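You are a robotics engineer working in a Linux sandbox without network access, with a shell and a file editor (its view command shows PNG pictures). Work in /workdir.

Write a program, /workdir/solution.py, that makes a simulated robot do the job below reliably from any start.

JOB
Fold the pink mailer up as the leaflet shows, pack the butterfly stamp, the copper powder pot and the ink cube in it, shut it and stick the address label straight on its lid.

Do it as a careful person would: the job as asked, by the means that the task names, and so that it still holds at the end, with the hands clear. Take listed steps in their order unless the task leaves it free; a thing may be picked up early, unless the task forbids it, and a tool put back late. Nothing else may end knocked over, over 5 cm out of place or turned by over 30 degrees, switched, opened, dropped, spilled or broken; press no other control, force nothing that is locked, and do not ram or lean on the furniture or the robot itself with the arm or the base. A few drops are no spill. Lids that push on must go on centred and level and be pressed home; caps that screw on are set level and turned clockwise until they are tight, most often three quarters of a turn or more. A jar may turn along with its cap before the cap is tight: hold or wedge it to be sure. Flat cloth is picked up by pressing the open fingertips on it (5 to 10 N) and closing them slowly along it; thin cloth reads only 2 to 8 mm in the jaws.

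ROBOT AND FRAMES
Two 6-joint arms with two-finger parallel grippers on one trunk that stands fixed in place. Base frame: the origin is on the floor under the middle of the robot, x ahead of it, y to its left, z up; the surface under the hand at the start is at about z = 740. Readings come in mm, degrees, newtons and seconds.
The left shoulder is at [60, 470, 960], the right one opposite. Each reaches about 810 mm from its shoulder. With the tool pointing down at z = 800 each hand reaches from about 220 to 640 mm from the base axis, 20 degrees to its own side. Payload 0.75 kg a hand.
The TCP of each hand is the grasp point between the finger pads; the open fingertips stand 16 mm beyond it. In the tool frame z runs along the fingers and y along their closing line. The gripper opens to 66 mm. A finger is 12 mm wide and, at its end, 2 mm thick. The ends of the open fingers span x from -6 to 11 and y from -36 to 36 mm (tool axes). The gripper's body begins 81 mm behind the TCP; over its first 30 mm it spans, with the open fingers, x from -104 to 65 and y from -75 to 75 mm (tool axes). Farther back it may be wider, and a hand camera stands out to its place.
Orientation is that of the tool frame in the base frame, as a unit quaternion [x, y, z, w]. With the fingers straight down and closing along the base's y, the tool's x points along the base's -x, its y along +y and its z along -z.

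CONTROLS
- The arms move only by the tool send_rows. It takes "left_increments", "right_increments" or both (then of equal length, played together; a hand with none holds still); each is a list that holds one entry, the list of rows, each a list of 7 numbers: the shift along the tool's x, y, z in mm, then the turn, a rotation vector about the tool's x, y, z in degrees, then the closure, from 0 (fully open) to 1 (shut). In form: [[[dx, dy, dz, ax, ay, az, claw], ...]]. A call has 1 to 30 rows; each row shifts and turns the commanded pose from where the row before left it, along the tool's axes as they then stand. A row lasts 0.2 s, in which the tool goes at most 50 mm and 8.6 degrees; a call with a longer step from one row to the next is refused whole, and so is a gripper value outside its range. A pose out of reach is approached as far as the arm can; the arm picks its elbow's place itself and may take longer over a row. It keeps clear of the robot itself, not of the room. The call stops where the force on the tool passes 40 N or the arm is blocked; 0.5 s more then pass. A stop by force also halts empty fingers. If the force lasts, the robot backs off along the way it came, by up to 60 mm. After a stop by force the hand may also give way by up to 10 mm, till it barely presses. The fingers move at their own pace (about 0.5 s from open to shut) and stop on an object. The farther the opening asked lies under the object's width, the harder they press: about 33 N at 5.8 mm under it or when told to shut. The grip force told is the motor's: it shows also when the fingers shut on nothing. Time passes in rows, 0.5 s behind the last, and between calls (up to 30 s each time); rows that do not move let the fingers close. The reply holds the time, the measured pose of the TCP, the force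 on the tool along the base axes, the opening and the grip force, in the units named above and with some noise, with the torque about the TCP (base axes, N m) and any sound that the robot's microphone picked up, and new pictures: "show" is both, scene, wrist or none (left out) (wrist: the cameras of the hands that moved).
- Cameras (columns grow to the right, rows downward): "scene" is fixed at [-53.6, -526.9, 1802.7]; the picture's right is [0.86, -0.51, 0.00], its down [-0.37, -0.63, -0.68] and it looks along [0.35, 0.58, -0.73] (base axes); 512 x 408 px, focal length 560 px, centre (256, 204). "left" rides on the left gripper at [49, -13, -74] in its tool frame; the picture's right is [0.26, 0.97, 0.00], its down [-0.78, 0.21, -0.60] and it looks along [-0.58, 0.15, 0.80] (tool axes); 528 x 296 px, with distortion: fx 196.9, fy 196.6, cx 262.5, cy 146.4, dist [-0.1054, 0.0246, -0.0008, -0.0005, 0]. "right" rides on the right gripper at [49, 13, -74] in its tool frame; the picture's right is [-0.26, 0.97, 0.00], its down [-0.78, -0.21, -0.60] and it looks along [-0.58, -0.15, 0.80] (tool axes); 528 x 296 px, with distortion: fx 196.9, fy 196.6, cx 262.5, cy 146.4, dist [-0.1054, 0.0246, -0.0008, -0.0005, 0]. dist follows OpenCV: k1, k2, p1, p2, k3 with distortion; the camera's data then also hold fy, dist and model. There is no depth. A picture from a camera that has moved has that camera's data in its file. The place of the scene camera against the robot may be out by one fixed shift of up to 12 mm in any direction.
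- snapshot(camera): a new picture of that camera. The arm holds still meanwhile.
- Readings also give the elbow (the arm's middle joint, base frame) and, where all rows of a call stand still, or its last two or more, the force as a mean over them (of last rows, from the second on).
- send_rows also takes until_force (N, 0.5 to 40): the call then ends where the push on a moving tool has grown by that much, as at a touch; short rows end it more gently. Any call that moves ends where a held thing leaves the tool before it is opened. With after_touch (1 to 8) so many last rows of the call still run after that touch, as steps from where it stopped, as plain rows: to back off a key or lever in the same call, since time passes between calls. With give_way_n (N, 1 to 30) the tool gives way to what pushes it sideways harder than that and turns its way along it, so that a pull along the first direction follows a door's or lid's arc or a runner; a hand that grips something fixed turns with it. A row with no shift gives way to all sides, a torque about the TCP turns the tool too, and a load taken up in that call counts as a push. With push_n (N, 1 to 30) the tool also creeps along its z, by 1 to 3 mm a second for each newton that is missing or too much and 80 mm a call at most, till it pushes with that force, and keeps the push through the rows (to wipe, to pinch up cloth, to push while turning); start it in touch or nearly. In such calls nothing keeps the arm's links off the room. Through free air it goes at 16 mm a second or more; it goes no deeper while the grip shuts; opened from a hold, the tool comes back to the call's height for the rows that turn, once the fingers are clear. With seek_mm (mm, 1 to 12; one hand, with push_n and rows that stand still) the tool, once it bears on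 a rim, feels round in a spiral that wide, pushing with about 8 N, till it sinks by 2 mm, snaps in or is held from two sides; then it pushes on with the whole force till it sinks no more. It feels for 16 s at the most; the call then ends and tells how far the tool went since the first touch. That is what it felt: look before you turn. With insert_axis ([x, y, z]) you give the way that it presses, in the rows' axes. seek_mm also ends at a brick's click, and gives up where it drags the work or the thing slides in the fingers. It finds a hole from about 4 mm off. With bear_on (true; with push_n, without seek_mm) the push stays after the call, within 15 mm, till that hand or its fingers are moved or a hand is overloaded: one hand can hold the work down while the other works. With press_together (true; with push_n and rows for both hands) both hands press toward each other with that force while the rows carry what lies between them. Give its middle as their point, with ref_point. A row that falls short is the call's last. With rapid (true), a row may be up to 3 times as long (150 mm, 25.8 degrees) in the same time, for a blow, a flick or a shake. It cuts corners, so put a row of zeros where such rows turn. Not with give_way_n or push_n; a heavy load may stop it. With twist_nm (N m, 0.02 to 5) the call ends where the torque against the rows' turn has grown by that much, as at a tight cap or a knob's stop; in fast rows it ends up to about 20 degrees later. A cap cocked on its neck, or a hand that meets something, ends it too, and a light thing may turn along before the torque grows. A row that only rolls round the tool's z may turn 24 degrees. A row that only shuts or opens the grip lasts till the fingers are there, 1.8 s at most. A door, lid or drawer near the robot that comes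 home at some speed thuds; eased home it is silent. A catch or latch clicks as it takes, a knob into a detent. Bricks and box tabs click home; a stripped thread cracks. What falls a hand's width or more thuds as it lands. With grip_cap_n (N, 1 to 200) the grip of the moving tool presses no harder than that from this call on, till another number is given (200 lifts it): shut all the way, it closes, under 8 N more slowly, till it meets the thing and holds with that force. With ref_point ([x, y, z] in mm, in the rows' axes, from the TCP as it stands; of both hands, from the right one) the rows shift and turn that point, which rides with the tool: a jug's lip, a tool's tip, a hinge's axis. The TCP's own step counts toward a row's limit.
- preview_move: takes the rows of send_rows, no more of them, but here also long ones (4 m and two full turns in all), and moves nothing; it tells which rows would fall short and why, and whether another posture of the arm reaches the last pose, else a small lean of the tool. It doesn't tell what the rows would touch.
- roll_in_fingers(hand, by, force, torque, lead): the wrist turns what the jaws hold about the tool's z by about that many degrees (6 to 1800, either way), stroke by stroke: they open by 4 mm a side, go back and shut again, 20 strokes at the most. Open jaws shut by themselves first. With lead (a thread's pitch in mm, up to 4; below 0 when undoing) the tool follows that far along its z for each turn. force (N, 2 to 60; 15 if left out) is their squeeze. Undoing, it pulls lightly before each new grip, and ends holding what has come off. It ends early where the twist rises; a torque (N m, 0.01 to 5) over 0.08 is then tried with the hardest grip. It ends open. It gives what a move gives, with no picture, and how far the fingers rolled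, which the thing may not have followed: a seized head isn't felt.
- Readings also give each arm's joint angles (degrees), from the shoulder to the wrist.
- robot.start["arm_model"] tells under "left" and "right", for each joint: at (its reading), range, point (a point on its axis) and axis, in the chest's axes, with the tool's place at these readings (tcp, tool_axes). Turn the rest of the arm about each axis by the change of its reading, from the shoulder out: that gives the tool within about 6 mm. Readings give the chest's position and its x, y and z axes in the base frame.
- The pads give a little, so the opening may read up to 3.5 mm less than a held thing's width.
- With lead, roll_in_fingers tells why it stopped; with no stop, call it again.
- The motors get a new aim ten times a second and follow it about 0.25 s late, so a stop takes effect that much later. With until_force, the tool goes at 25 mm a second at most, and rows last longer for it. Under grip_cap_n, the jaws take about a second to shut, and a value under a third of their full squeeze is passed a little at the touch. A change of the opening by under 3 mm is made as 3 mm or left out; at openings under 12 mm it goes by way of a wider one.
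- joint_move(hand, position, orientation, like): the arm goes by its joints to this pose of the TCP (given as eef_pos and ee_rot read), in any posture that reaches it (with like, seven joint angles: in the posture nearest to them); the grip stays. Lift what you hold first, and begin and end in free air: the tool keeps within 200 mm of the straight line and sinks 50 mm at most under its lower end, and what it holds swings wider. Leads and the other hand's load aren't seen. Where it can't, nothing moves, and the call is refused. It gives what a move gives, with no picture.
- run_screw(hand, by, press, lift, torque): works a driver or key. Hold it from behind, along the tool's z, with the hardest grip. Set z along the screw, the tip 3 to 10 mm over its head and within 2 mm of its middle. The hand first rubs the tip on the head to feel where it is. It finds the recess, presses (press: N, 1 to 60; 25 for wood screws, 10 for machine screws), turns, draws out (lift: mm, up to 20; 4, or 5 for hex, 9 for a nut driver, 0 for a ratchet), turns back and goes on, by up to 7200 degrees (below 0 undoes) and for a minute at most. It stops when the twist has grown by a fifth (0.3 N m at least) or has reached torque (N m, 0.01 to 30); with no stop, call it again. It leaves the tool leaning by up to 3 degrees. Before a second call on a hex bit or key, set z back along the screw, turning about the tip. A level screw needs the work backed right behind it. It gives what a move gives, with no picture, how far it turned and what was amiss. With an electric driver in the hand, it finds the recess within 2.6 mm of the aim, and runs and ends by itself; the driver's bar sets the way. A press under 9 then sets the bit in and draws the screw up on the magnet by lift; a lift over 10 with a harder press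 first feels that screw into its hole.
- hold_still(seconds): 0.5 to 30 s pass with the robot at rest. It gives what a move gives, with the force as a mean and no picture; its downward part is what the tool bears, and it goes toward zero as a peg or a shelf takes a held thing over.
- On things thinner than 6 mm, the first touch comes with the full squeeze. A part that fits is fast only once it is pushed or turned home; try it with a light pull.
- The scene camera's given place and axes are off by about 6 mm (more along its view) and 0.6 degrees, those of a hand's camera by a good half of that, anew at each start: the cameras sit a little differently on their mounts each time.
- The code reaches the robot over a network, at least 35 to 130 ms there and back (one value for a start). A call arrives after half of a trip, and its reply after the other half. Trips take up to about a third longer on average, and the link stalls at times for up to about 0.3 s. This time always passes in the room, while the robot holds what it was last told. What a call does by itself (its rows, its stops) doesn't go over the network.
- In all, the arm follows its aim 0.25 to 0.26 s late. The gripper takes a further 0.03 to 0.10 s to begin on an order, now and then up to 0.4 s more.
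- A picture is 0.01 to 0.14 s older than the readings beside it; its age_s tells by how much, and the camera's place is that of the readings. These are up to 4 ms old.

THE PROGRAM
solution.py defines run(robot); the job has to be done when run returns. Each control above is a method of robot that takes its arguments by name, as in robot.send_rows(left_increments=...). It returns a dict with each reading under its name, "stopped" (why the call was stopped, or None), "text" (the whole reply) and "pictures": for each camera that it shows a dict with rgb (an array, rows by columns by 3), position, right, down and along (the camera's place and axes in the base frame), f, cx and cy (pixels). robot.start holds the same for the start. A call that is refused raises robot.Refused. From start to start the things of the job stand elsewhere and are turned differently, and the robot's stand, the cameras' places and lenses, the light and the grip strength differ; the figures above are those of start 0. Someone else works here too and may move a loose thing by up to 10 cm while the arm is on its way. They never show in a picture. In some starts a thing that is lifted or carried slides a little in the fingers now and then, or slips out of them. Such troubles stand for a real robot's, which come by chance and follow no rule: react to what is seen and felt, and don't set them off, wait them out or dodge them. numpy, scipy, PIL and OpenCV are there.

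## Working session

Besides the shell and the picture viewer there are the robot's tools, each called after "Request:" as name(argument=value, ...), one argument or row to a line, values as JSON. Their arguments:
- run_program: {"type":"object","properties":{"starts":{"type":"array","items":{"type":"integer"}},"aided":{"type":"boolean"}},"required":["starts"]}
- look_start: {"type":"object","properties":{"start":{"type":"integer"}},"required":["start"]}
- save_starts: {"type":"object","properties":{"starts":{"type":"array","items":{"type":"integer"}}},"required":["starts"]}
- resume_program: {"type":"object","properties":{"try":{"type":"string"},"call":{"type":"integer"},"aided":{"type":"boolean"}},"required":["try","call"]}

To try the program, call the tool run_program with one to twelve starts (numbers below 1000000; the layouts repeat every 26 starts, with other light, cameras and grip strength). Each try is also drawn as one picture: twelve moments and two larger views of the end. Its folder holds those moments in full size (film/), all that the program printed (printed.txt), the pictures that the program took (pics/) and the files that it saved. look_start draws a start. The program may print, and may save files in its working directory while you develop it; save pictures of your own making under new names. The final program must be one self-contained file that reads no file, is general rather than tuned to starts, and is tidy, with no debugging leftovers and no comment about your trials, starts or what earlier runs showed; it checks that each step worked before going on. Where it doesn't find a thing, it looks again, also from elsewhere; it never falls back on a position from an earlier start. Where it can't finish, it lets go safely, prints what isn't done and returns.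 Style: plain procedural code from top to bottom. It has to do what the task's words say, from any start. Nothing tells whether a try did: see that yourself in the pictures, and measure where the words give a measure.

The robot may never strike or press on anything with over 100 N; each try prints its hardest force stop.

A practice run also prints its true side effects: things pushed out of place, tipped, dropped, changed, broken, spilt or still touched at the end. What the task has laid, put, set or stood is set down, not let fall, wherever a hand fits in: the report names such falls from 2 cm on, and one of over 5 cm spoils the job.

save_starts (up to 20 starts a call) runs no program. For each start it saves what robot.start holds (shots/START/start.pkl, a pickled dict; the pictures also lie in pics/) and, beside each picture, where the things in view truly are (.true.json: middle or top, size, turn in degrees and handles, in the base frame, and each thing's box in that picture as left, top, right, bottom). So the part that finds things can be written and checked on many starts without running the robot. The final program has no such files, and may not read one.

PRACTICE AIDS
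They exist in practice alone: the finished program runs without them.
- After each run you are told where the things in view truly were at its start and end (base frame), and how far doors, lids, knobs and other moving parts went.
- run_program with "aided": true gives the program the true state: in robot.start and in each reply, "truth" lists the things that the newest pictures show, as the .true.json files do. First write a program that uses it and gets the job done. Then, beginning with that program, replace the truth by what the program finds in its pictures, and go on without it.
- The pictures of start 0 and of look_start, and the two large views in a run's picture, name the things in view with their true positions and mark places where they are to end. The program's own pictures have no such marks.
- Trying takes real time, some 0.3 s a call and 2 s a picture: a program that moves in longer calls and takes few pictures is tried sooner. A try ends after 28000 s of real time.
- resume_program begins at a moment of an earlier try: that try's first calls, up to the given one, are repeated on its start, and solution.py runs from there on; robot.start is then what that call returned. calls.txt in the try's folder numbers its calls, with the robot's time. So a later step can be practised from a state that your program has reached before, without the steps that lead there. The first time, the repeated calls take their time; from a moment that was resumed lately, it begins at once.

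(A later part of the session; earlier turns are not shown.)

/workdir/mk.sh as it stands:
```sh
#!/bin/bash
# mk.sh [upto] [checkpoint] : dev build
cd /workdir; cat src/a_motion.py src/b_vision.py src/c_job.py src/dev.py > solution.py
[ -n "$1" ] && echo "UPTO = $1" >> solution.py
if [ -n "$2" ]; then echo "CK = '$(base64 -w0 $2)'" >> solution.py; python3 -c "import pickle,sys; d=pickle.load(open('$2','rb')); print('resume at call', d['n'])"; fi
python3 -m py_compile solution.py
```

Request:
run_program(
  starts=[1030,1008,1009,1010,1011,1012],
)

```text
start 1030: the program ran to its end; ended at 1386 s after 651 calls; force stops 1, the hardest at 40 N; side effects: none; picture: runs/082_start1030/film.png
truly, at the start (base frame, mm): pink mailer middle [285.0, -89.0, 741.0], turned -92.0 degrees; butterfly stamp middle [455.0, 141.0, 752.0], turned -155.0 degrees; pink mailer inside top [289.0, -89.0, 743.0], turned -92.0 degrees; copper powder pot middle [325.0, 283.0, 758.0], turned 96.0 degrees; ink cube middle [526.0, 239.0, 750.0], turned 178.0 degrees; address label middle [413.0, -360.0, 815.0], turned -123.0 degrees; pink mailer right back ear middle [359.0, -199.0, 741.0], turned to 0.0 degrees (shut 90.0, open 0.0); pink mailer right lid wing middle [438.0, -190.0, 741.0], turned to 0.0 degrees (shut 90.0, open 0.0); pink mailer right outer wall middle [282.0, -204.0, 741.0], turned to -0.0 degrees (shut 90.0, open 0.0); pink mailer back wall middle [364.0, -92.0, 741.0], turned to -0.0 degrees (shut 90.0, open 0.0); pink mailer right wall top middle [281.0, -234.0, 741.0], turned to -0.0 degrees (shut 90.0, open 0.0); pink mailer right inner wall middle [280.0, -263.0, 741.0], turned to 0.0 degrees (shut 90.0, open 0.0); pink mailer lid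 middle [440.0, -94.0, 741.0], turned to -0.0 degrees (shut 90.0, open 0.0); label feeder middle [445.0, -381.0, 777.0], turned -123.0 degrees; pink mailer right front ear middle [206.0, -194.0, 741.0], turned to -0.0 degrees (shut 90.0, open 0.0); pink mailer tuck flap middle [512.0, -96.0, 741.0], turned to -0.0 degrees (shut 90.0, open 0.0)
truly, at the end (base frame, mm): address label middle [404.0, -16.0, 794.0], turned -92.0 degrees; label feeder middle [446.0, -381.0, 777.0], turned -123.0 degrees; pink mailer left wall top middle [407.0, 94.0, 794.0], turned to 94.2 degrees (shut 90.0, open 0.0); pink mailer left outer wall middle [407.0, 97.0, 768.0], turned to 89.5 degrees (shut 90.0, open 0.0); pink mailer right wall top middle [403.0, -77.0, 794.0], turned to 93.3 degrees (shut 90.0, open 0.0); pink mailer left lid wing middle [407.0, 84.0, 773.0], turned to 94.8 degrees (shut 90.0, open 0.0); pink mailer right inner wall middle [403.0, -73.0, 768.0], turned to 85.9 degrees (shut 90.0, open 0.0); pink mailer lid middle [405.0, 9.0, 792.0], turned to 91.5 degrees (shut 90.0, open 0.0); pink mailer front wall middle [353.0, 10.0, 768.0], turned to 89.3 degrees (shut 90.0, open 0.0)
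truly, parts that move: pink mailer right back ear turns from 90 (shut) to 0 (open) degrees: 0 at the start, 0 to 172 on the way, 89.4 at the end; pink mailer right lid wing turns from 90 (shut) to 0 (open) degrees: 0 at the start, 0 to 172 on the way, 94.1 at the end; pink mailer right outer wall turns from 90 (shut) to 0 (open) degrees: -0 at the start, -0 to 90.5 on the way, 89.5 at the end; pink mailer back wall turns from 90 (shut) to 0 (open) degrees: -0 at the start, -0 to 91.4 on the way, 91.2 at the end; pink mailer right wall top turns from 90 (shut) to 0 (open) degrees: -0 at the start, -0 to 98.7 on the way, 93.3 at the end; pink mailer right inner wall turns from 90 (shut) to 0 (open) degrees: 0 at the start, 0 to 106.6 on the way, 85.9 at the end; pink mailer lid turns from 90 (shut) to 0 (open) degrees: -0 at the start, -1.1 to 91.5 on the way, 91.5 at the end; pink mailer right front ear turns from 90 (shut) to 0 (open) degrees: -0 at the start, -69.7 to 170.2 on the way, 89.4 at the end

start 1008: the program ran to its end; ended at 1435 s after 689 calls; force stops 0; side effects: none; picture: runs/082_start1008/film.png
truly, at the start (base frame, mm): pink mailer middle [323.0, 0.0, 741.0], turned -108.0 degrees; butterfly stamp middle [508.0, 223.0, 752.0], turned 14.0 degrees; pink mailer inside top [327.0, -1.0, 743.0], turned -108.0 degrees; copper powder pot middle [315.0, 324.0, 758.0], turned -38.0 degrees; ink cube middle [510.0, 156.0, 750.0], turned -155.0 degrees; address label middle [414.0, -374.0, 815.0], turned -90.0 degrees; pink mailer right outer wall middle [288.0, -109.0, 741.0], turned to -0.0 degrees (shut 90.0, open 0.0); pink mailer right front ear middle [217.0, -78.0, 741.0], turned to -0.0 degrees (shut 90.0, open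 0.0); pink mailer right wall top middle [278.0, -137.0, 741.0], turned to -0.0 degrees (shut 90.0, open 0.0); pink mailer right inner wall middle [269.0, -165.0, 741.0], turned to -0.0 degrees (shut 90.0, open 0.0); pink mailer right back ear middle [363.0, -125.0, 741.0], turned to 0.0 degrees (shut 90.0, open 0.0); pink mailer front wall middle [249.0, 24.0, 741.0], turned to 0.0 degrees (shut 90.0, open 0.0); pink mailer left front ear middle [283.0, 126.0, 741.0], turned to -0.0 degrees (shut 90.0, open 0.0); pink mailer left wall top middle [368.0, 138.0, 741.0], turned to -0.0 degrees (shut 90.0, open 0.0); pink mailer left inner wall middle [377.0, 166.0, 741.0], turned to -0.0 degrees (shut 90.0, open 0.0); pink mailer left outer wall middle [358.0, 110.0, 741.0], turned to -0.0 degrees (shut 90.0, open 0.0)
truly, at the end (base frame, mm): address label middle [414.0, -19.0, 794.0], turned -93.0 degrees; label feeder middle [452.0, -374.0, 777.0], turned -90.0 degrees; pink mailer left wall top middle [416.0, 92.0, 795.0], turned to 82.2 degrees (shut 90.0, open 0.0); pink mailer left outer wall middle [416.0, 96.0, 768.0], turned to 89.5 degrees (shut 90.0, open 0.0); pink mailer right wall top middle [409.0, -78.0, 795.0], turned to 82.8 degrees (shut 90.0, open 0.0); pink mailer left lid wing middle [417.0, 83.0, 773.0], turned to 93.2 degrees (shut 90.0, open 0.0); pink mailer right outer wall middle [409.0, -81.0, 768.0], turned to 89.5 degrees (shut 90.0, open 0.0); pink mailer right inner wall middle [409.0, -74.0, 770.0], turned to 96.4 degrees (shut 90.0, open 0.0); pink mailer front wall middle [361.0, 9.0, 768.0], turned to 89.3 degrees (shut 90.0, open 0.0); pink mailer lid middle [413.0, 7.0, 792.0], turned to 91.5 degrees (shut 90.0, open 0.0)
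truly, parts that move: pink mailer right outer wall turns from 90 (shut) to 0 (open) degrees: -0 at the start, -0 to 90.5 on the way, 89.5 at the end; pink mailer right front ear turns from 90 (shut) to 0 (open) degrees: -0 at the start, -72.8 to 171 on the way, 89.4 at the end; pink mailer right wall top turns from 90 (shut) to 0 (open) degrees: -0 at the start, -0 to 99.4 on the way, 82.8 at the end; pink mailer right inner wall turns from 90 (shut) to 0 (open) degrees: -0 at the start, -0 to 105.5 on the way, 96.4 at the end; pink mailer right back ear turns from 90 (shut) to 0 (open) degrees: 0 at the start, 0 to 172 on the way, 89.5 at the end; pink mailer front wall turns from 90 (shut) to 0 (open) degrees: 0 at the start, 0 to 159.5 on the way, 89.3 at the end; pink mailer left front ear turns from 90 (shut) to 0 (open) degrees: -0 at the start, -72.8 to 165.3 on the way, 89.4 at the end; pink mailer left wall top turns from 90 (shut) to 0 (open) degrees: -0 at the start, -0 to 99.1 on the way, 82.2 at the end

start 1009: the program ran to its end; ended at 1484 s after 677 calls; force stops 0; side effects: none; picture: runs/082_start1009/film.png
truly, at the start (base frame, mm): pink mailer middle [343.0, 31.0, 741.0], turned -78.0 degrees; butterfly stamp middle [629.0, 341.0, 752.0], turned 94.0 degrees; pink mailer inside top [347.0, 32.0, 743.0], turned -78.0 degrees; copper powder pot middle [465.0, 287.0, 758.0], turned -36.0 degrees; ink cube middle [377.0, 374.0, 750.0], turned 95.0 degrees; address label middle [509.0, -224.0, 815.0], turned -108.0 degrees; pink mailer left inner wall middle [307.0, 201.0, 741.0], turned to -0.0 degrees (shut 90.0, open 0.0); pink mailer left wall top middle [313.0, 173.0, 741.0], turned to -0.0 degrees (shut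 90.0, open 0.0); pink mailer left back ear middle [396.0, 152.0, 741.0], turned to 0.0 degrees (shut 90.0, open 0.0); pink mailer left outer wall middle [319.0, 144.0, 741.0], turned to -0.0 degrees (shut 90.0, open 0.0); pink mailer left lid wing middle [475.0, 157.0, 741.0], turned to 0.0 degrees (shut 90.0, open 0.0); pink mailer right front ear middle [290.0, -90.0, 741.0], turned to -0.0 degrees (shut 90.0, open 0.0); pink mailer left front ear middle [246.0, 120.0, 741.0], turned to -0.0 degrees (shut 90.0, open 0.0); pink mailer front wall middle [267.0, 15.0, 741.0], turned to 0.0 degrees (shut 90.0, open 0.0); pink mailer right outer wall middle [367.0, -82.0, 741.0], turned to -0.0 degrees (shut 90.0, open 0.0); pink mailer right wall top middle [373.0, -111.0, 741.0], turned to -0.0 degrees (shut 90.0, open 0.0)
truly, at the end (base frame, mm): address label middle [416.0, -21.0, 794.0], turned -86.0 degrees; label feeder middle [546.0, -236.0, 777.0], turned -108.0 degrees; pink mailer left wall top middle [399.0, 89.0, 794.0], turned to 93.7 degrees (shut 90.0, open 0.0); pink mailer right wall top middle [410.0, -81.0, 795.0], turned to 86.7 degrees (shut 90.0, open 0.0); pink mailer left outer wall middle [399.0, 92.0, 768.0], turned to 89.5 degrees (shut 90.0, open 0.0); pink mailer right outer wall middle [411.0, -84.0, 768.0], turned to 89.5 degrees (shut 90.0, open 0.0); pink mailer left lid wing middle [400.0, 80.0, 773.0], turned to 93.7 degrees (shut 90.0, open 0.0); pink mailer right inner wall middle [410.0, -77.0, 769.0], turned to 92.5 degrees (shut 90.0, open 0.0); pink mailer front wall middle [353.0, 0.0, 768.0], turned to 89.3 degrees (shut 90.0, open 0.0); pink mailer lid middle [405.0, 4.0, 792.0], turned to 91.5 degrees (shut 90.0, open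 0.0); pink mailer tuck flap middle [356.0, 1.0, 767.0], turned to 88.0 degrees (shut 90.0, open 0.0)
truly, parts that move: pink mailer left inner wall turns from 90 (shut) to 0 (open) degrees: -0 at the start, -0 to 105.9 on the way, 85.5 at the end; pink mailer left wall top turns from 90 (shut) to 0 (open) degrees: -0 at the start, -0 to 99.3 on the way, 93.7 at the end; pink mailer left back ear turns from 90 (shut) to 0 (open) degrees: 0 at the start, 0 to 172 on the way, 89.4 at the end; pink mailer left outer wall turns from 90 (shut) to 0 (open) degrees: -0 at the start, -0 to 90.5 on the way, 89.5 at the end; pink mailer left lid wing turns from 90 (shut) to 0 (open) degrees: 0 at the start, 0 to 172 on the way, 93.7 at the end; pink mailer right front ear turns from 90 (shut) to 0 (open) degrees: -0 at the start, -57 to 170.1 on the way, 89.4 at the end; pink mailer left front ear turns from 90 (shut) to 0 (open) degrees: -0 at the start, -57 to 164.9 on the way, 89.4 at the end; pink mailer front wall turns from 90 (shut) to 0 (open) degrees: 0 at the start, 0 to 154.1 on the way, 89.3 at the end

start 1010: the program ran to its end; ended at 1459 s after 670 calls; force stops 1, the hardest at 40 N; side effects: none; picture: runs/082_start1010/film.png
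truly, at the start (base frame, mm): pink mailer middle [332.0, 89.0, 741.0], turned -122.0 degrees; butterfly stamp middle [531.0, 355.0, 752.0], turned 36.0 degrees; pink mailer inside top [336.0, 87.0, 743.0], turned -122.0 degrees; copper powder pot middle [339.0, 298.0, 758.0], turned -120.0 degrees; ink cube middle [413.0, 411.0, 750.0], turned 118.0 degrees; address label middle [361.0, -252.0, 815.0], turned -82.0 degrees; pink mailer right back ear middle [341.0, -43.0, 741.0], turned to 0.0 degrees (shut 90.0, open 0.0); pink mailer back wall middle [399.0, 48.0, 741.0], turned to -0.0 degrees (shut 90.0, open 0.0); pink mailer right outer wall middle [272.0, -9.0, 741.0], turned to -0.0 degrees (shut 90.0, open 0.0); pink mailer right lid wing middle [413.0, -75.0, 741.0], turned to 0.0 degrees (shut 90.0, open 0.0); pink mailer right wall top middle [256.0, -34.0, 741.0], turned to -0.0 degrees (shut 90.0, open 0.0); pink mailer lid middle [464.0, 7.0, 741.0], turned to -0.0 degrees (shut 90.0, open 0.0); pink mailer right inner wall middle [241.0, -59.0, 741.0], turned to 0.0 degrees (shut 90.0, open 0.0); pink mailer left inner wall middle [424.0, 237.0, 741.0], turned to -0.0 degrees (shut 90.0, open 0.0); pink mailer front wall middle [267.0, 130.0, 741.0], turned to 0.0 degrees (shut 90.0, open 0.0); pink mailer tuck flap middle [525.0, -31.0, 741.0], turned to -0.0 degrees (shut 90.0, open 0.0)
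truly, at the end (base frame, mm): address label middle [411.0, -20.0, 794.0], turned -89.0 degrees; label feeder middle [398.0, -247.0, 777.0], turned -82.0 degrees; pink mailer right wall top middle [412.0, -83.0, 795.0], turned to 84.7 degrees (shut 90.0, open 0.0); pink mailer left wall top middle [410.0, 87.0, 795.0], turned to 84.5 degrees (shut 90.0, open 0.0); pink mailer right outer wall middle [412.0, -87.0, 768.0], turned to 89.5 degrees (shut 90.0, open 0.0); pink mailer right inner wall middle [412.0, -80.0, 769.0], turned to 94.5 degrees (shut 90.0, open 0.0); pink mailer left outer wall middle [410.0, 90.0, 768.0], turned to 89.5 degrees (shut 90.0, open 0.0); pink mailer left inner wall middle [410.0, 83.0, 769.0], turned to 94.7 degrees (shut 90.0, open 0.0); pink mailer left lid wing middle [411.0, 75.0, 773.0], turned to 101.2 degrees (shut 90.0, open 0.0); pink mailer lid middle [412.0, 2.0, 792.0], turned to 91.5 degrees (shut 90.0, open 0.0); pink mailer front wall middle [359.0, 1.0, 768.0], turned to 89.3 degrees (shut 90.0, open 0.0)
truly, parts that move: pink mailer right back ear turns from 90 (shut) to 0 (open) degrees: 0 at the start, 0 to 172 on the way, 89.4 at the end; pink mailer back wall turns from 90 (shut) to 0 (open) degrees: -0 at the start, -0 to 91.2 on the way, 91.2 at the end; pink mailer right outer wall turns from 90 (shut) to 0 (open) degrees: -0 at the start, -0 to 90.5 on the way, 89.5 at the end; pink mailer right lid wing turns from 90 (shut) to 0 (open) degrees: 0 at the start, -3.6 to 172 on the way, 93.5 at the end; pink mailer right wall top turns from 90 (shut) to 0 (open) degrees: -0 at the start, -0 to 99 on the way, 84.7 at the end; pink mailer lid turns from 90 (shut) to 0 (open) degrees: -0 at the start, -1.9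 to 91.5 on the way, 91.5 at the end; pink mailer right inner wall turns from 90 (shut) to 0 (open) degrees: 0 at the start, 0 to 108.1 on the way, 94.5 at the end; pink mailer left inner wall turns from 90 (shut) to 0 (open) degrees: -0 at the start, -0.1 to 107.2 on the way, 94.7 at the end

start 1011: the program ran to its end; ended at 966 s after 456 calls; force stops 1, the hardest at 43 N; side effects: none; picture: runs/082_start1011/film.png
truly, at the start (base frame, mm): pink mailer middle [332.0, -33.0, 741.0], turned -118.0 degrees; butterfly stamp middle [455.0, 206.0, 752.0], turned 76.0 degrees; pink mailer inside top [335.0, -35.0, 743.0], turned -118.0 degrees; copper powder pot middle [380.0, 243.0, 758.0], turned -6.0 degrees; ink cube middle [293.0, 287.0, 750.0], turned -74.0 degrees; address label middle [508.0, -315.0, 815.0], turned -87.0 degrees; pink mailer right back ear middle [348.0, -164.0, 741.0], turned to 0.0 degrees (shut 90.0, open 0.0); pink mailer right outer wall middle [277.0, -134.0, 741.0], turned to -0.0 degrees (shut 90.0, open 0.0); pink mailer back wall middle [401.0, -71.0, 741.0], turned to -0.0 degrees (shut 90.0, open 0.0); pink mailer right wall top middle [263.0, -161.0, 741.0], turned to -0.0 degrees (shut 90.0, open 0.0); pink mailer right inner wall middle [249.0, -186.0, 741.0], turned to 0.0 degrees (shut 90.0, open 0.0); pink mailer right front ear middle [213.0, -91.0, 741.0], turned to -0.0 degrees (shut 90.0, open 0.0); pink mailer right lid wing middle [422.0, -192.0, 741.0], turned to 0.0 degrees (shut 90.0, open 0.0); pink mailer front wall middle [264.0, 4.0, 741.0], turned to 0.0 degrees (shut 90.0, open 0.0); pink mailer lid middle [468.0, -107.0, 741.0], turned to -0.0 degrees (shut 90.0, open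 0.0); pink mailer left back ear middle [450.0, 24.0, 741.0], turned to 0.0 degrees (shut 90.0, open 0.0)
truly, at the end (base frame, mm): pink mailer middle [358.0, 14.0, 741.0], turned -94.0 degrees; butterfly stamp middle [495.0, 219.0, 752.0], turned 19.0 degrees; pink mailer inside top [362.0, 14.0, 743.0], turned -94.0 degrees; copper powder pot middle [380.0, 243.0, 758.0], turned -6.0 degrees; ink cube middle [293.0, 287.0, 750.0], turned -74.0 degrees; address label middle [508.0, -315.0, 815.0], turned -87.0 degrees; pink mailer left lid wing middle [490.0, 101.0, 814.0], turned to 0.0 degrees (shut 90.0, open 0.0); pink mailer left back ear middle [418.0, 95.0, 775.0], turned to 89.5 degrees (shut 90.0, open 0.0); pink mailer lid middle [482.0, 5.0, 814.0], turned to -0.9 degrees (shut 90.0, open 0.0); pink mailer left front ear middle [332.0, 103.0, 769.0], turned to 86.2 degrees (shut 90.0, open 0.0); pink mailer tuck flap middle [534.0, 1.0, 865.0], turned to -0.0 degrees (shut 90.0, open 0.0); pink mailer back wall middle [428.0, 9.0, 760.0], turned to 45.2 degrees (shut 90.0, open 0.0); pink mailer left outer wall middle [367.0, 129.0, 742.0], turned to 0.7 degrees (shut 90.0, open 0.0); pink mailer left wall top middle [369.0, 159.0, 742.0], turned to 0.1 degrees (shut 90.0, open 0.0); pink mailer left inner wall middle [371.0, 188.0, 743.0], turned to -0.1 degrees (shut 90.0, open 0.0); pink mailer front wall middle [303.0, 18.0, 767.0], turned to 82.6 degrees (shut 90.0, open 0.0)
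truly, parts that move: pink mailer right back ear turns from 90 (shut) to 0 (open) degrees: 0 at the start, 0 to 172 on the way, 89.4 at the end; pink mailer right outer wall turns from 90 (shut) to 0 (open) degrees: -0 at the start, -0.1 to 92 on the way, 52.5 at the end; pink mailer back wall turns from 90 (shut) to 0 (open) degrees: -0 at the start, -0 to 88.3 on the way, 45.2 at the end; pink mailer right wall top turns from 90 (shut) to 0 (open) degrees: -0 at the start, -0 to 88.4 on the way, 42.3 at the end; pink mailer right inner wall turns from 90 (shut) to 0 (open) degrees: 0 at the start, 0 to 123.1 on the way, 70.9 at the end; pink mailer right front ear turns from 90 (shut) to 0 (open) degrees: -0 at the start, -39.7 to 172 on the way, 89 at the end; pink mailer right lid wing turns from 90 (shut) to 0 (open) degrees: 0 at the start, -3.9 to 0 on the way, -1.3 at the end; pink mailer front wall turns from 90 (shut) to 0 (open) degrees: 0 at the start, 0 to 150.4 on the way, 82.6 at the end
Trouble while trying to roll the right side over: stopped in row 5 (left hand): the force on the tool passed its limit at 43 N (the readings are from after the stop); the commanded pose is now the measured one
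Stopped: could not roll the right side over. Not done: roll the right side over; latch the right side; crease the left side; roll the left side over; latch the left side; pack the butterfly stamp; pack the copper powder pot; pack the ink cube; fold the right wing; fold the tuck flap; fold the left wing; shut the lid; take the label; stick the label on.

start 1012: the program ran to its end; ended at 1326 s after 627 calls; force stops 1, the hardest at 40 N; side effects: none; picture: runs/082_start1012/film.png
truly, at the start (base frame, mm): pink mailer middle [360.0, 85.0, 741.0], turned -100.0 degrees; butterfly stamp middle [550.0, 427.0, 752.0], turned 30.0 degrees; pink mailer inside top [364.0, 84.0, 743.0], turned -100.0 degrees; copper powder pot middle [325.0, 487.0, 758.0], turned 79.0 degrees; ink cube middle [522.0, 275.0, 750.0], turned -141.0 degrees; address label middle [497.0, -205.0, 815.0], turned -122.0 degrees; pink mailer right front ear middle [266.0, -7.0, 741.0], turned to -0.0 degrees (shut 90.0, open 0.0); pink mailer right outer wall middle [340.0, -28.0, 741.0], turned to -0.0 degrees (shut 90.0, open 0.0); pink mailer right wall top middle [335.0, -58.0, 741.0], turned to -0.0 degrees (shut 90.0, open 0.0); pink mailer right inner wall middle [330.0, -86.0, 741.0], turned to -0.0 degrees (shut 90.0, open 0.0); pink mailer front wall middle [284.0, 99.0, 741.0], turned to 0.0 degrees (shut 90.0, open 0.0); pink mailer right back ear middle [417.0, -34.0, 741.0], turned to 0.0 degrees (shut 90.0, open 0.0); pink mailer left inner wall middle [391.0, 256.0, 741.0], turned to -0.0 degrees (shut 90.0, open 0.0); pink mailer back wall middle [437.0, 71.0, 741.0], turned to -0.0 degrees (shut 90.0, open 0.0); pink mailer left wall top middle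 [386.0, 227.0, 741.0], turned to -0.0 degrees (shut 90.0, open 0.0); pink mailer left front ear middle [304.0, 204.0, 741.0], turned to -0.0 degrees (shut 90.0, open 0.0)
truly, at the end (base frame, mm): address label middle [406.0, -17.0, 794.0], turned -89.0 degrees; label feeder middle [529.0, -225.0, 777.0], turned -122.0 degrees; pink mailer left wall top middle [412.0, 86.0, 795.0], turned to 84.6 degrees (shut 90.0, open 0.0); pink mailer right wall top middle [413.0, -84.0, 795.0], turned to 86.2 degrees (shut 90.0, open 0.0); pink mailer left outer wall middle [412.0, 89.0, 768.0], turned to 89.5 degrees (shut 90.0, open 0.0); pink mailer right outer wall middle [413.0, -88.0, 768.0], turned to 89.5 degrees (shut 90.0, open 0.0); pink mailer right inner wall middle [413.0, -81.0, 769.0], turned to 93.0 degrees (shut 90.0, open 0.0); pink mailer left lid wing middle [413.0, 74.0, 773.0], turned to 101.1 degrees (shut 90.0, open 0.0); pink mailer lid middle [413.0, 1.0, 792.0], turned to 91.5 degrees (shut 90.0, open 0.0); pink mailer front wall middle [361.0, 1.0, 768.0], turned to 89.3 degrees (shut 90.0, open 0.0)
truly, parts that move: pink mailer right front ear turns from 90 (shut) to 0 (open) degrees: -0 at the start, -73.1 to 172 on the way, 89.4 at the end; pink mailer right outer wall turns from 90 (shut) to 0 (open) degrees: -0 at the start, -0 to 90.5 on the way, 89.5 at the end; pink mailer right wall top turns from 90 (shut) to 0 (open) degrees: -0 at the start, -0 to 99.1 on the way, 86.2 at the end; pink mailer right inner wall turns from 90 (shut) to 0 (open) degrees: -0 at the start, -0 to 105.9 on the way, 93 at the end; pink mailer front wall turns from 90 (shut) to 0 (open) degrees: 0 at the start, 0 to 159.7 on the way, 89.3 at the end;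 pink mailer right back ear turns from 90 (shut) to 0 (open) degrees: 0 at the start, 0 to 172 on the way, 89.4 at the end; pink mailer left inner wall turns from 90 (shut) to 0 (open) degrees: -0 at the start, -0.1 to 107.6 on the way, 94.6 at the end; pink mailer back wall turns from 90 (shut) to 0 (open) degrees: -0 at the start, -0 to 91.3 on the way, 91.2 at the end
```

```bash
cd /workdir && ls runs/082_start1011/pics | grep png | tail -26 | tr '\n' ' '; echo; python3 - <<'EOF'
import cv2, numpy as np, glob
fs=sorted(glob.glob('runs/082_start1011/pics/*right.png'))[-12:]
ims=[]
for f in fs:
    im=cv2.imread(f); cv2.putText(im,f.split('/')[-1],(5,20),0,0.6,(0,0,255),2); ims.append(im)
cv2.imwrite('tmp/v.png',np.vstack([np.hstack(ims[i:i+3]) for i in (0,3,6,9)]))
EOF
./mk.sh 15
```

```text
270_right.png 278_right.png 292_right.png 300_right.png 302_right.png 314_right.png 324_left.png 326_left.png 338_left.png 341_left.png 342_right.png 358_left.png 359_right.png 368_right.png 386_right.png 388_right.png 390_right.png 417_right.png 419_right.png 421_right.png 440_left.png 441_right.png 449_right.png 476_right.png 478_right.png 503_right.png 
```

View /workdir/tmp/v.png

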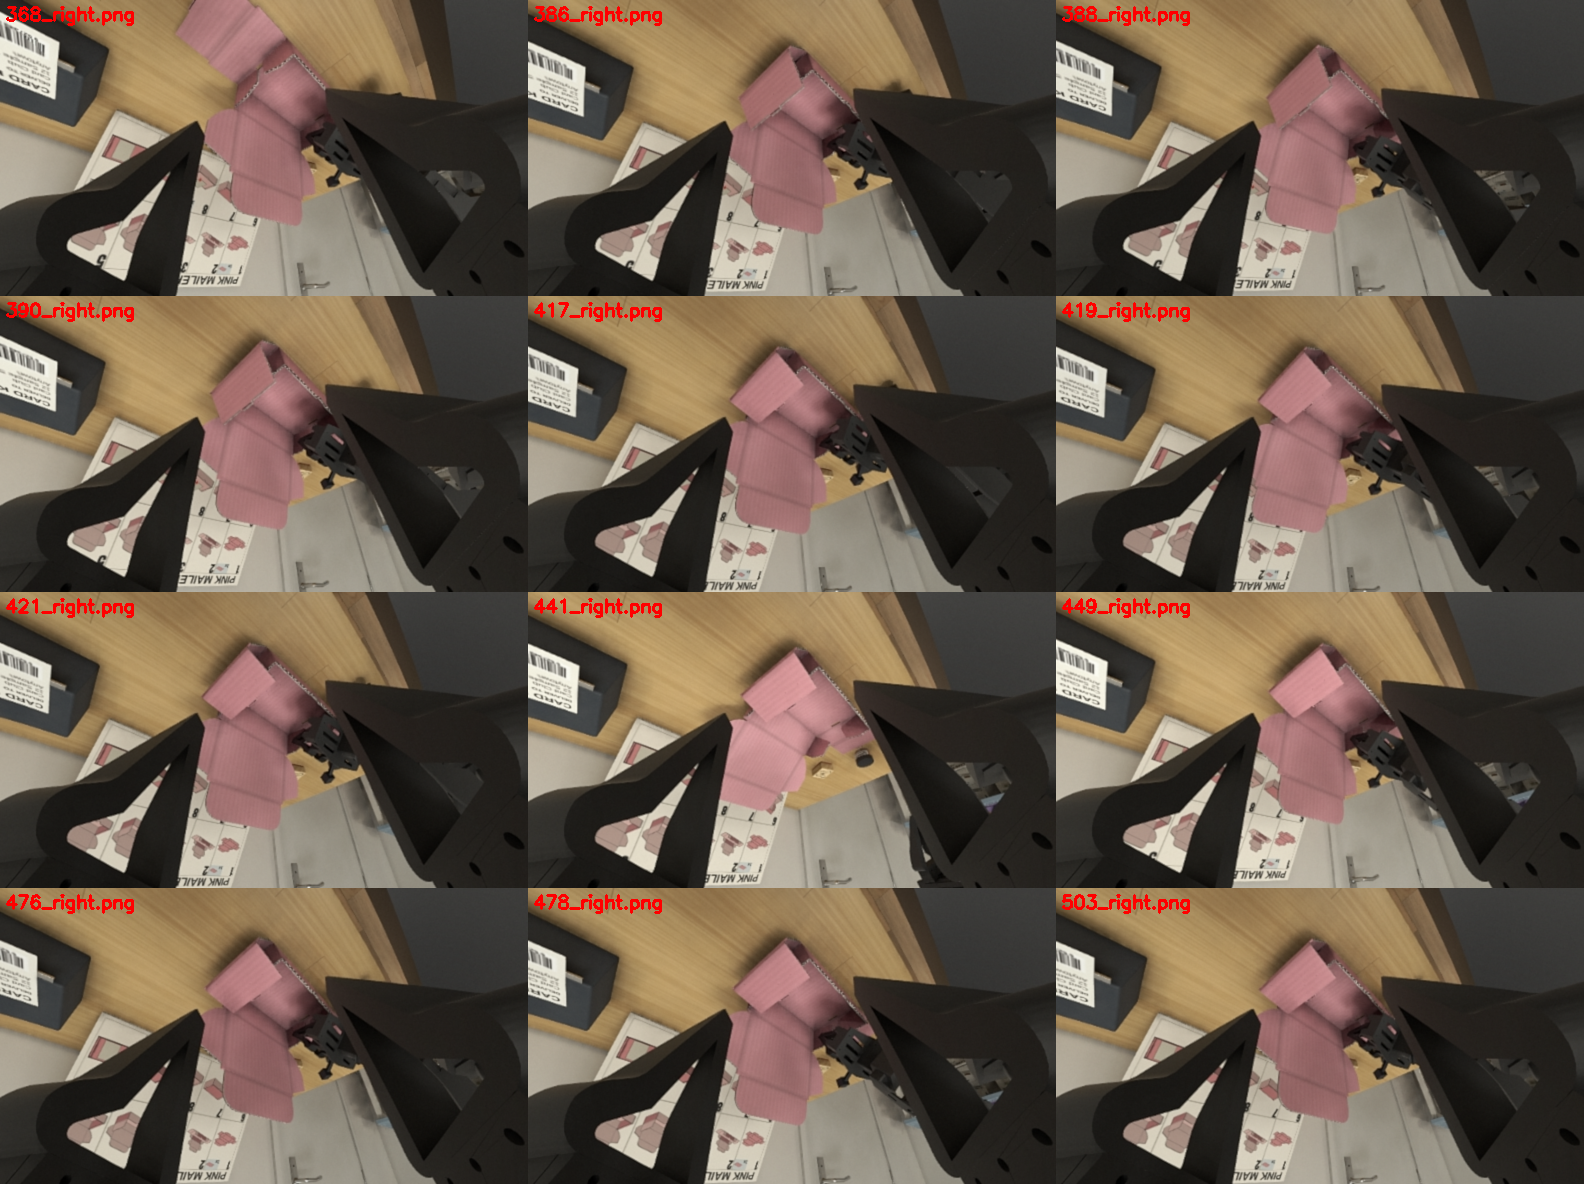

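Request:
run_program(
  starts=[1011,1003],
  aided=true,
)

```text
start 1011: the program ran to its end; ended at 918 s after 456 calls; force stops 0; side effects: none; picture: runs/083_start1011/film.png
truly, at the start (base frame, mm): pink mailer middle [332.0, -33.0, 741.0], turned -118.0 degrees; butterfly stamp middle [455.0, 206.0, 752.0], turned 76.0 degrees; pink mailer inside top [335.0, -35.0, 743.0], turned -118.0 degrees; copper powder pot middle [380.0, 243.0, 758.0], turned -6.0 degrees; ink cube middle [293.0, 287.0, 750.0], turned -74.0 degrees; address label middle [508.0, -315.0, 815.0], turned -87.0 degrees; pink mailer right back ear middle [348.0, -164.0, 741.0], turned to 0.0 degrees (shut 90.0, open 0.0); pink mailer right outer wall middle [277.0, -134.0, 741.0], turned to -0.0 degrees (shut 90.0, open 0.0); pink mailer back wall middle [401.0, -71.0, 741.0], turned to -0.0 degrees (shut 90.0, open 0.0); pink mailer right wall top middle [263.0, -161.0, 741.0], turned to -0.0 degrees (shut 90.0, open 0.0); pink mailer right inner wall middle [249.0, -186.0, 741.0], turned to 0.0 degrees (shut 90.0, open 0.0); pink mailer right front ear middle [213.0, -91.0, 741.0], turned to -0.0 degrees (shut 90.0, open 0.0); pink mailer right lid wing middle [422.0, -192.0, 741.0], turned to 0.0 degrees (shut 90.0, open 0.0); pink mailer front wall middle [264.0, 4.0, 741.0], turned to 0.0 degrees (shut 90.0, open 0.0); pink mailer lid middle [468.0, -107.0, 741.0], turned to -0.0 degrees (shut 90.0, open 0.0); pink mailer left back ear middle [450.0, 24.0, 741.0], turned to 0.0 degrees (shut 90.0, open 0.0)
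truly, at the end (base frame, mm): pink mailer middle [358.0, 4.0, 776.0], turned -90.0 degrees; butterfly stamp middle [497.0, 218.0, 752.0], turned 19.0 degrees; copper powder pot middle [380.0, 243.0, 758.0], turned -6.0 degrees; ink cube middle [293.0, 287.0, 750.0], turned -74.0 degrees; address label middle [508.0, -315.0, 815.0], turned -87.0 degrees; pink mailer left front ear middle [353.0, 90.0, 814.0], turned to 86.1 degrees (shut 90.0, open 0.0); pink mailer right front ear middle [353.0, -82.0, 814.0], turned to 88.3 degrees (shut 90.0, open 0.0); pink mailer right wall top middle [387.0, -118.0, 809.0], turned to 43.3 degrees (shut 90.0, open 0.0); pink mailer right inner wall middle [397.0, -94.0, 819.0], turned to 61.8 degrees (shut 90.0, open 0.0); pink mailer left wall top middle [358.0, 149.0, 776.0], turned to 0.0 degrees (shut 90.0, open 0.0); pink mailer left inner wall middle [358.0, 178.0, 777.0], turned to -0.1 degrees (shut 90.0, open 0.0); pink mailer left outer wall middle [358.0, 119.0, 776.0], turned to 0.3 degrees (shut 90.0, open 0.0); pink mailer right outer wall middle [372.0, -101.0, 791.0], turned to 50.8 degrees (shut 90.0, open 0.0); pink mailer front wall middle [337.0, 4.0, 829.0], turned to 90.0 degrees (shut 90.0, open 0.0); pink mailer left back ear middle [422.0, 90.0, 764.0], turned to 87.4 degrees (shut 90.0, open 0.0); pink mailer right back ear middle [422.0, -85.0, 764.0], turned to 80.1 degrees (shut 90.0, open 0.0)
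truly, parts that move: pink mailer right back ear turns from 90 (shut) to 0 (open) degrees: 0 at the start, 0 to 172 on the way, 80.1 at the end; pink mailer right outer wall turns from 90 (shut) to 0 (open) degrees: -0 at the start, -0 to 90.7 on the way, 50.8 at the end; pink mailer back wall turns from 90 (shut) to 0 (open) degrees: -0 at the start, -0 to 86.3 on the way, 41.4 at the end; pink mailer right wall top turns from 90 (shut) to 0 (open) degrees: -0 at the start, -0 to 86.6 on the way, 43.3 at the end; pink mailer right inner wall turns from 90 (shut) to 0 (open) degrees: 0 at the start, 0 to 111.1 on the way, 61.8 at the end; pink mailer right front ear turns from 90 (shut) to 0 (open) degrees: -0 at the start, -69.7 to 171.6 on the way, 88.3 at the end; pink mailer right lid wing turns from 90 (shut) to 0 (open) degrees: 0 at the start, 0 to 0 on the way, 0 at the end; pink mailer front wall turns from 90 (shut) to 0 (open) degrees: 0 at the start, 0 to 158.8 on the way, 90 at the end
step 4 (turn the blank) took 3 tries
Trouble while trying to roll the right side over: the inner wall has not come round
Trouble while trying to roll the right side over: the left hand cannot reach [411.  97. 811.]
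Trouble while trying to roll the right side over: the left hand cannot reach [411.  97. 811.]
FAILED step 14 could not roll the right side over at call 456: [342.   6. -90.] T=41 F=89 B=41 Lfe=85 Lbe=91 Rfe=85 Rbe=91 Rout=49 Rtop=68 Rin=37

start 1003: the program ran to its end; ended at 1140 s after 502 calls; force stops 1, the hardest at 49 N; side effects: none; picture: runs/083_start1003/film.png
truly, at the start (base frame, mm): pink mailer middle [421.0, 45.0, 741.0], turned 79.0 degrees; butterfly stamp middle [502.0, 407.0, 752.0], turned -88.0 degrees; pink mailer inside top [417.0, 45.0, 743.0], turned 79.0 degrees; copper powder pot middle [574.0, 299.0, 758.0], turned -32.0 degrees; ink cube middle [477.0, 340.0, 750.0], turned 164.0 degrees; address label middle [346.0, -294.0, 815.0], turned -66.0 degrees; pink mailer left back ear middle [326.0, -46.0, 741.0], turned to 0.0 degrees (shut 90.0, open 0.0); pink mailer left outer wall middle [399.0, -68.0, 741.0], turned to -0.0 degrees (shut 90.0, open 0.0); pink mailer left wall top middle [394.0, -98.0, 741.0], turned to -0.0 degrees (shut 90.0, open 0.0); pink mailer left inner wall middle [388.0, -126.0, 741.0], turned to 0.0 degrees (shut 90.0, open 0.0); pink mailer left lid wing middle [251.0, -20.0, 741.0], turned to 0.0 degrees (shut 90.0, open 0.0); pink mailer back wall middle [344.0, 60.0, 741.0], turned to -0.0 degrees (shut 90.0, open 0.0); pink mailer left front ear middle [476.0, -75.0, 741.0], turned to -0.0 degrees (shut 90.0, open 0.0); pink mailer lid middle [269.0, 74.0, 741.0], turned to -0.0 degrees (shut 90.0, open 0.0); pink mailer front wall middle [497.0, 30.0, 741.0], turned to 0.0 degrees (shut 90.0, open 0.0); pink mailer right inner wall middle [454.0, 215.0, 741.0], turned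 to -0.0 degrees (shut 90.0, open 0.0)
truly, at the end (base frame, mm): pink mailer middle [409.0, 124.0, 741.0], turned -91.0 degrees; butterfly stamp middle [502.0, 407.0, 752.0], turned -88.0 degrees; pink mailer inside top [413.0, 124.0, 743.0], turned -91.0 degrees; copper powder pot middle [574.0, 299.0, 758.0], turned -32.0 degrees; ink cube middle [479.0, 344.0, 750.0], turned 162.0 degrees; address label middle [346.0, -294.0, 815.0], turned -66.0 degrees; pink mailer right lid wing middle [464.0, 27.0, 845.0], turned to 0.1 degrees (shut 90.0, open 0.0); pink mailer right wall top middle [407.0, 39.0, 795.0], turned to 80.6 degrees (shut 90.0, open 0.0); pink mailer left lid wing middle [468.0, 219.0, 845.0], turned to 0.1 degrees (shut 90.0, open 0.0); pink mailer tuck flap middle [470.0, 123.0, 917.0], turned to 0.0 degrees (shut 90.0, open 0.0); pink mailer left front ear middle [381.0, 212.0, 767.0], turned to 84.8 degrees (shut 90.0, open 0.0); pink mailer right outer wall middle [407.0, 36.0, 768.0], turned to 89.5 degrees (shut 90.0, open 0.0); pink mailer right inner wall middle [407.0, 43.0, 770.0], turned to 98.5 degrees (shut 90.0, open 0.0); pink mailer lid middle [466.0, 123.0, 844.0], turned to -0.3 degrees (shut 90.0, open 0.0); pink mailer left inner wall middle [412.0, 298.0, 742.0], turned to -0.0 degrees (shut 90.0, open 0.0); pink mailer left wall top middle [412.0, 269.0, 742.0], turned to 0.1 degrees (shut 90.0, open 0.0)
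truly, parts that move: pink mailer left back ear turns from 90 (shut) to 0 (open) degrees: 0 at the start, 0 to 172 on the way, 85.1 at the end; pink mailer left outer wall turns from 90 (shut) to 0 (open) degrees: -0 at the start, -0 to 5.6 on the way, 0.4 at the end; pink mailer left wall top turns from 90 (shut) to 0 (open) degrees: -0 at the start, -0 to 0.2 on the way, 0.1 at the end; pink mailer left inner wall turns from 90 (shut) to 0 (open) degrees: 0 at the start, 0 to 0 on the way, -0 at the end; pink mailer left lid wing turns from 90 (shut) to 0 (open) degrees: 0 at the start, 0 to 0.1 on the way, 0.1 at the end; pink mailer back wall turns from 90 (shut) to 0 (open) degrees: -0 at the start, -0 to 87 on the way, 87 at the end; pink mailer left front ear turns from 90 (shut) to 0 (open) degrees: -0 at the start, -77.2 to 165.1 on the way, 84.8 at the end; pink mailer lid turns from 90 (shut) to 0 (open) degrees: -0 at the start, -0.6 to 1.8 on the way, -0.3 at the end
step 4 (turn the blank) took 7 tries
Trouble while trying to roll the right side over: stopped in row 5 (left hand): the force on the tool passed its limit at 49 N (the readings are from after the stop); the commanded pose is now the measured one
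step 14 (roll the right side over) took 3 tries
ended after step 15, call 502, 1346 s real
```

```bash
cd /workdir && cat tmp/n.sh; cat tmp/log.py | head -20; for r in 083_start1011 083_start1003; do echo "#### $r"; sed -n '/== 12/,$p' runs/$r/notes.txt | grep -v TEXT | sed 's/Lfe=[0-9-]* //; s/Lbe=[0-9-]* //; s/  */ /g' | cut -c1-190 | head -42; done
```

```text
#!/bin/bash
# n.sh run a b : notes between steps a and b
awk -v a=$2 -v b=$3 '/== /{k=$3} k>=a && k<=b' /workdir/runs/$1/notes.txt | sed -e 's/| unknown.*|/|/' -e 's/TEXT ..stopped in/STOP/' -e 's/: the force on the tool passed its limit at//' -e 's/(the readings.*//' -e 's/  */ /g' -e 's/\. / /g' -e 's/\.\]/]/g' | cut -c1-${4:-190}
import pickle,sys,glob,numpy as np
d=glob.glob(f'/workdir/runs/{sys.argv[1]}*')[0]
f=open(d+'/log.pkl','rb'); a,b=int(sys.argv[2]),int(sys.argv[3]); hs=sys.argv[4:] or ['left','right']
def s(v): return '%4.0f %4.0f %4.0f'%tuple(v)
while True:
    try: r=pickle.load(f)
    except EOFError: break
    if a<=r['n']<=b: print(r['n'],*['| %s %s off %s P%2.0f F %s w%2.0f'%(h[0],s(r[h]['tip']),s(r[h]['off']),r[h]['press'],s(r[h]['F']),r[h]['w']) for h in hs],'<'.join(r['by'].split('<')[-2:]))
#### 083_start1011
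 308 == 12 set the mailer square
 313 [397. 6. -90.] Rfe=88 Rbe=91 | moved [-0. 0. -0.] err [1. 0. 0.1] B~36 F~75 | square_up:1679
 331 [362. 3. -90.] Rfe=88 Rbe=91 | moved [ 2. -2. -0.] err [0. 0. 0.] B~34 F~89 | square_up:1686
 331 == 13 crease the right side
 341 [359. 6. -90.] B=82 F=90 | moved [-3. 3. 1.] err [-1. -0. 0.2] Rout~3 Rtop~-1 Rin~-1 | crease_side:1752
 348 probe heeled [1. 1. 1.] Lout=5 Rfe=88 B=82 T=5 | l off [-4. 1. 1.] w1.8 r off [ 1. 1. -1.] w66.0 
 352 probe up [-3. 3. -2.] Rin=5 Rtop=6 Rfe=89 Rout=84 B=82 | l off [-4. 1. 1.] w1.8 r off [-1. -1. -0.] w66.0 
 354 probe 70 [-3. 3. -3.] Rin=7 Rtop=68 Rfe=89 Rout=84 F=90 | l off [-4. 2. 1.] w1.8 r off [-1. -0. -3.] w57.7 
 358 probe 76 [-5. 3. -3.] Rin=14 Rtop=82 F=90 Rfe=90 Rout=90 Rbe=90 | l off [-3. 6. 5.] w1.8 r off [-3. -0. 1.] w34.5 
 360 probe 118 [-5. 3. -3.] Rin=44 Rtop=87 Rfe=90 Rout=90 Rbe=90 F=90 | l off [-3. 6. 5.] w1.8 r off [-4. -2. 1.] w9.2 
 364 [354. 7. -92.] B=83 F=90 Rin=20 | moved [-5. 1. -3.] err [-0. -1. 0.4] Rout~51 Rtop~47 | crease_side:1771
 364 == 14 roll the right side over
 367 [353. 8. -92.] B=73 F=90 Rin=20 | moved [-0. 2. 0.] err [-0. 0. 0.5] Rout~50 Rtop~46 | roll_side:1795
 370 [353. 8. -92.] B=78 F=90 Rin=20 | moved [-0. -1. 0.] err [-1. -0. -0.1] Rout~50 Rtop~46 | roll_side:1795
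 375 probe over [1. 0. 0.] Rtop=70 Rin=27 Rfe=89 Rout=88 Rbe=89 | l off [-4. 3. 4.] w1.8 r off [-0. -2. -0.] w48.8 
 379 probe backed [-0. 0. 0.] Rtop=75 Rin=42 Rout=90 Rfe=90 Rbe=90 B=82 | l off [-4. 6. 7.] w1.8 r off [3. 2. 1.] w36.8 
 381 probe curl [-0. 0. 0.] Rin=76 Rfe=90 Rout=90 Rtop=78 Rbe=90 F=90 | l off [-4. 6. 6.] w1.8 r off [-3. -4. 5.] w29.7 
 384 probe pinch [-0. 1. -1.] Rin=110 Rout=90 Rfe=90 Rtop=70 Rbe=90 B=82 | l off [-3. 6. 6.] w1.8 r off [ 3. -2. -1.] w8.5 
 391 probe free [-2. 0. -1.] Rin=64 Rtop=46 Rfe=88 Rout=52 Rbe=87 | l off [-2. 6. 6.] w1.8 r off [-1. -3. -1.] w32.7 
 400 [350. 6. -93.] B=82 F=87 Rbe=91 | moved [-3. -2. -1.] err [-1. -2. 0.3] Rout~43 Rtop~83 Rin~18 | roll_side:1825
 403 [350. 8. -92.] B=72 F=87 Rbe=91 | moved [-1. 2. 0.] err [-0. -0. 0.2] Rout~42 Rtop~80 Rin~17 | roll_side:1795
 406 [350. 7. -92.] B=78 F=87 Rbe=91 | moved [-0. -1. -0.] err [-0. -1. 0.2] Rout~42 Rtop~79 Rin~18 | roll_side:1795
 412 probe over [ 0. 2. -1.] Rtop=46 Rin=64 Rfe=89 Rout=85 Rbe=91 B=78 | l off [-3. 4. 5.] w1.8 r off [-2. -1. 1.] w49.9 
 416 probe backed [-4. 2. -2.] Rtop=43 Rin=78 Rout=91 Rfe=98 Rbe=95 B=68 T=3 | l off [-2. 11. 17.] w2.1 r off [2. 5. 4.] w36.1 
 418 probe curl [-4. 2. -1.] Rin=106 Rout=91 Rtop=43 Rfe=95 Rbe=93 B=67 T=3 | l off [-3. 11. 16.] w2.1 r off [-5. 0. 13.] w31.3 
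 421 probe pinch [-9. -0. -2.] Rin=111 Rout=89 Rtop=40 Rfe=89 Rbe=89 B=67 T=3 | l off [ 0. 8. 17.] w1.8 r off [-5. -0. 4.] w27.4 
 424 probe pinch [-9. -0. -2.] Rin=111 Rtop=39 Rout=89 Rfe=89 Rbe=89 Lout=2 B=67 T=3 | l off [ 1. 7. 16.] w1.8 r off [-4. -1. 4.] w25.5 
 432 [341. 11. -94.] Lout=2 B=66 F=93 Rbe=80 T=2 | moved [-8. 4. -1.] err [1. 4. 0.8] Rout~51 Rtop~75 Rin~17 | 
 435 [341. 7. -92.] B=58 F=90 Rbe=80 | moved [-0. -4. 2.] err [0. 1. 0.6] Rout~53 Rtop~73 Rin~16 | roll_side:1795
 442 [343. 6. -90.] Rfe=88 Rtop=43 Rin=62 Rout=51 F=90 Rbe=80 B=41 T=41 | moved [ 2. -0. 2.] err [ 0. 0. -0.1] Rtop~75 Rin~29 | roll_side:1795
 449 [343. 7. -90.] Rfe=88 Rtop=43 Rin=62 Rout=51 F=90 Rbe=80 B=41 T=41 | moved [-0. 0. -0.] err [ 0. 1. -0.1] Rtop~72 Rin~33 | 
 456 [342. 6. -90.] Rfe=88 Rtop=43 Rin=62 Rout=51 F=90 Rbe=80 B=41 T=41 | moved [-0. -0. 0.] err [ 0. 0. -0.1] Rtop~68 Rin~37 | 
#### 083_start1003
 338 == 12 set the mailer square
 343 [400. 22. -81.] Rfe=90 F=80 | moved [ 1. 0. -0.] err [-1. 1. 0.1] B~36 | square_up:1679
 363 [412. 109. -90.] Rfe=90 Rbe=92 | moved [ 2. -1. -0.] err [-1. 0. 0.] B~34 F~89 | square_up:1686
 363 == 13 crease the right side
 375 [411. 112. -89.] B=81 F=89 Rbe=92 | moved [-1. 3. 1.] err [-1. 1. 0.1] Rout~3 Rtop~-1 Rin~-1 | crease_side:1752
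 380 probe heeled [-0. -0. 1.] Lout=6 Rfe=90 B=81 T=6 | l off [-3. -2. -2.] w1.9 r off [-0. -2. -2.] w66.0 
 384 probe up [-3. 1. -2.] Rin=4 Rtop=6 Rfe=90 Rout=84 Rbe=92 | l off [-3. -2. -1.] w1.9 r off [ 2. 1. -1.] w66.0 
 386 probe 70 [-4. 1. -2.] Rin=7 Rtop=77 Rfe=90 Rout=78 Rbe=87 | l off [-3. -1. -2.] w1.9 r off [ 5. 0. -4.] w58.0 
 390 probe 76 [-5. 2. -3.] Rin=8 Rtop=91 Rfe=90 Rout=90 F=90 Rbe=90 | l off [-2. 1. 1.] w1.9 r off [ 2. 1. -0.] w34.4 
 392 probe 118 [-5. 1. -3.] Rin=30 Rtop=99 Rfe=90 Rout=90 Rbe=90 F=90 | l off [-2. 2. 1.] w1.9 r off [-2. 1. 2.] w9.9 
 396 [405. 113. -92.] B=86 F=90 Rin=13 | moved [-6. 1. -3.] err [-1. 0. 0.2] Rout~50 Rtop~48 | crease_side:1771
 396 == 14 roll the right side over
 399 [404. 113. -92.] B=76 F=90 Rin=13 | moved [-1. 0. 0.] err [-2. 0. 0.3] Rout~50 Rtop~48 | roll_side:1795
 404 probe over [ 2. -0. 0.] Rtop=75 Rin=22 Rfe=89 Rout=86 Rbe=90 | l off [-2. 0. -0.] w1.9 r off [-1. -1. 1.] w48.7 
 408 probe backed [2. 1. 0.] Rtop=70 Rin=40 Rout=90 Rfe=90 Rbe=96 | l off [-3. 5. 3.] w1.9 r off [3. 6. 7.] w36.9 
 410 probe curl [2. 1. 0.] Rin=88 Rfe=90 Rout=90 Rtop=67 Rbe=93 | l off [-3. 5. 3.] w1.9 r off [-2. -2. 7.] w28.8 
 413 probe pinch [ 1. 2. -1.] Rfe=90 Rin=112 Rout=90 Rtop=68 Rbe=90 | l off [-3. 5. 3.] w1.9 r off [ 2. -2. -1.] w8.1 
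 420 probe free [-0. -1. -1.] Rin=64 Rtop=51 Rfe=90 Rout=52 Rbe=85 | l off [-1. 3. 2.] w1.9 r off [-1. -3. -1.] w32.5 
 429 [401. 111. -92.] B=80 F=88 Rbe=92 | moved [-3. -3. -0.] err [-2. -1. 0.7] Rout~55 Rtop~65 Rin~63 | roll_side:1825
 432 [401. 114. -91.] B=70 F=88 Rbe=92 | moved [0. 3. 1.] err [-1. 2. 0.9] Rout~52 Rtop~53 Rin~55 | roll_side:1795
 435 [401. 111. -91.] B=78 F=88 Rbe=92 | moved [-0. -3. -0.] err [-2. -1. 0.1] Rout~53 Rtop~51 Rin~54 | roll_side:1795
 440 probe over [ 3. 2. -0.] Rin=67 Rtop=46 Rfe=90 Rout=80 Rbe=92 | l off [-2. 1. 2.] w1.9 r off [ 2. -2. -3.] w49.6 
 455 [405. 129. -96.] Rin=63 Rtop=42 Rfe=90 Rout=52 F=88 Rbe=85 | moved [ 4. 18. -5.] err [-2. -1. 0.2] Rin~57 B~46 | 
 464 [405. 130. -95.] B=81 F=88 | moved [-0. 1. 1.] err [-2. 0. 0.4] Rout~53 Rtop~43 Rin~55 | roll_side:1795
 469 probe over [ 1. 1. -0.] Rin=63 Rtop=43 Rfe=90 Rout=82 Rbe=92 | l off [-3. 0. -1.] w1.9 r off [ 1. -2. -3.] w50.5 
 473 probe backed [ 0. 1. -0.] Rtop=56 Rin=68 Rout=90 Rfe=91 Rbe=92 | l off [-1. 2. 1.] w1.9 r off [3. 4. 0.] w36.9 
 475 probe curl [ 0. 2. -0.] Rin=86 Rout=88 Rfe=89 Rtop=70 Rbe=89 | l off [-2. 3. 1.] w1.9 r off [-3. -1. 6.] w30.4 
 478 probe pinch [-1. 2. -2.] Rin=106 Rout=90 Rfe=90 Rtop=74 Rbe=90 | l off [-2. 2. 1.] w1.9 r off [ 2. -0. -0.] w8.1 
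 485 probe free [-3. 1. -2.] Rtop=77 Rin=102 Rout=90 Rfe=90 Rbe=89 | l off [-0. 2. 1.] w1.9 r off [ 1. 0. -2.] w32.5 
 494 [399. 132. -97.] B=87 F=89 Rin=98 | moved [-6. 1. -2.] err [-2. 2. 0.2] Rout~86 Rtop~90 Rin~90 | roll_side:1825
 494 == 15 latch the right side
 502 [411. 121. -91.] Rtop=81 Rout=90 Rin=98 | moved [ 12. -10. 6.] err [-1. 0. -0.] | latch_side:1850
```

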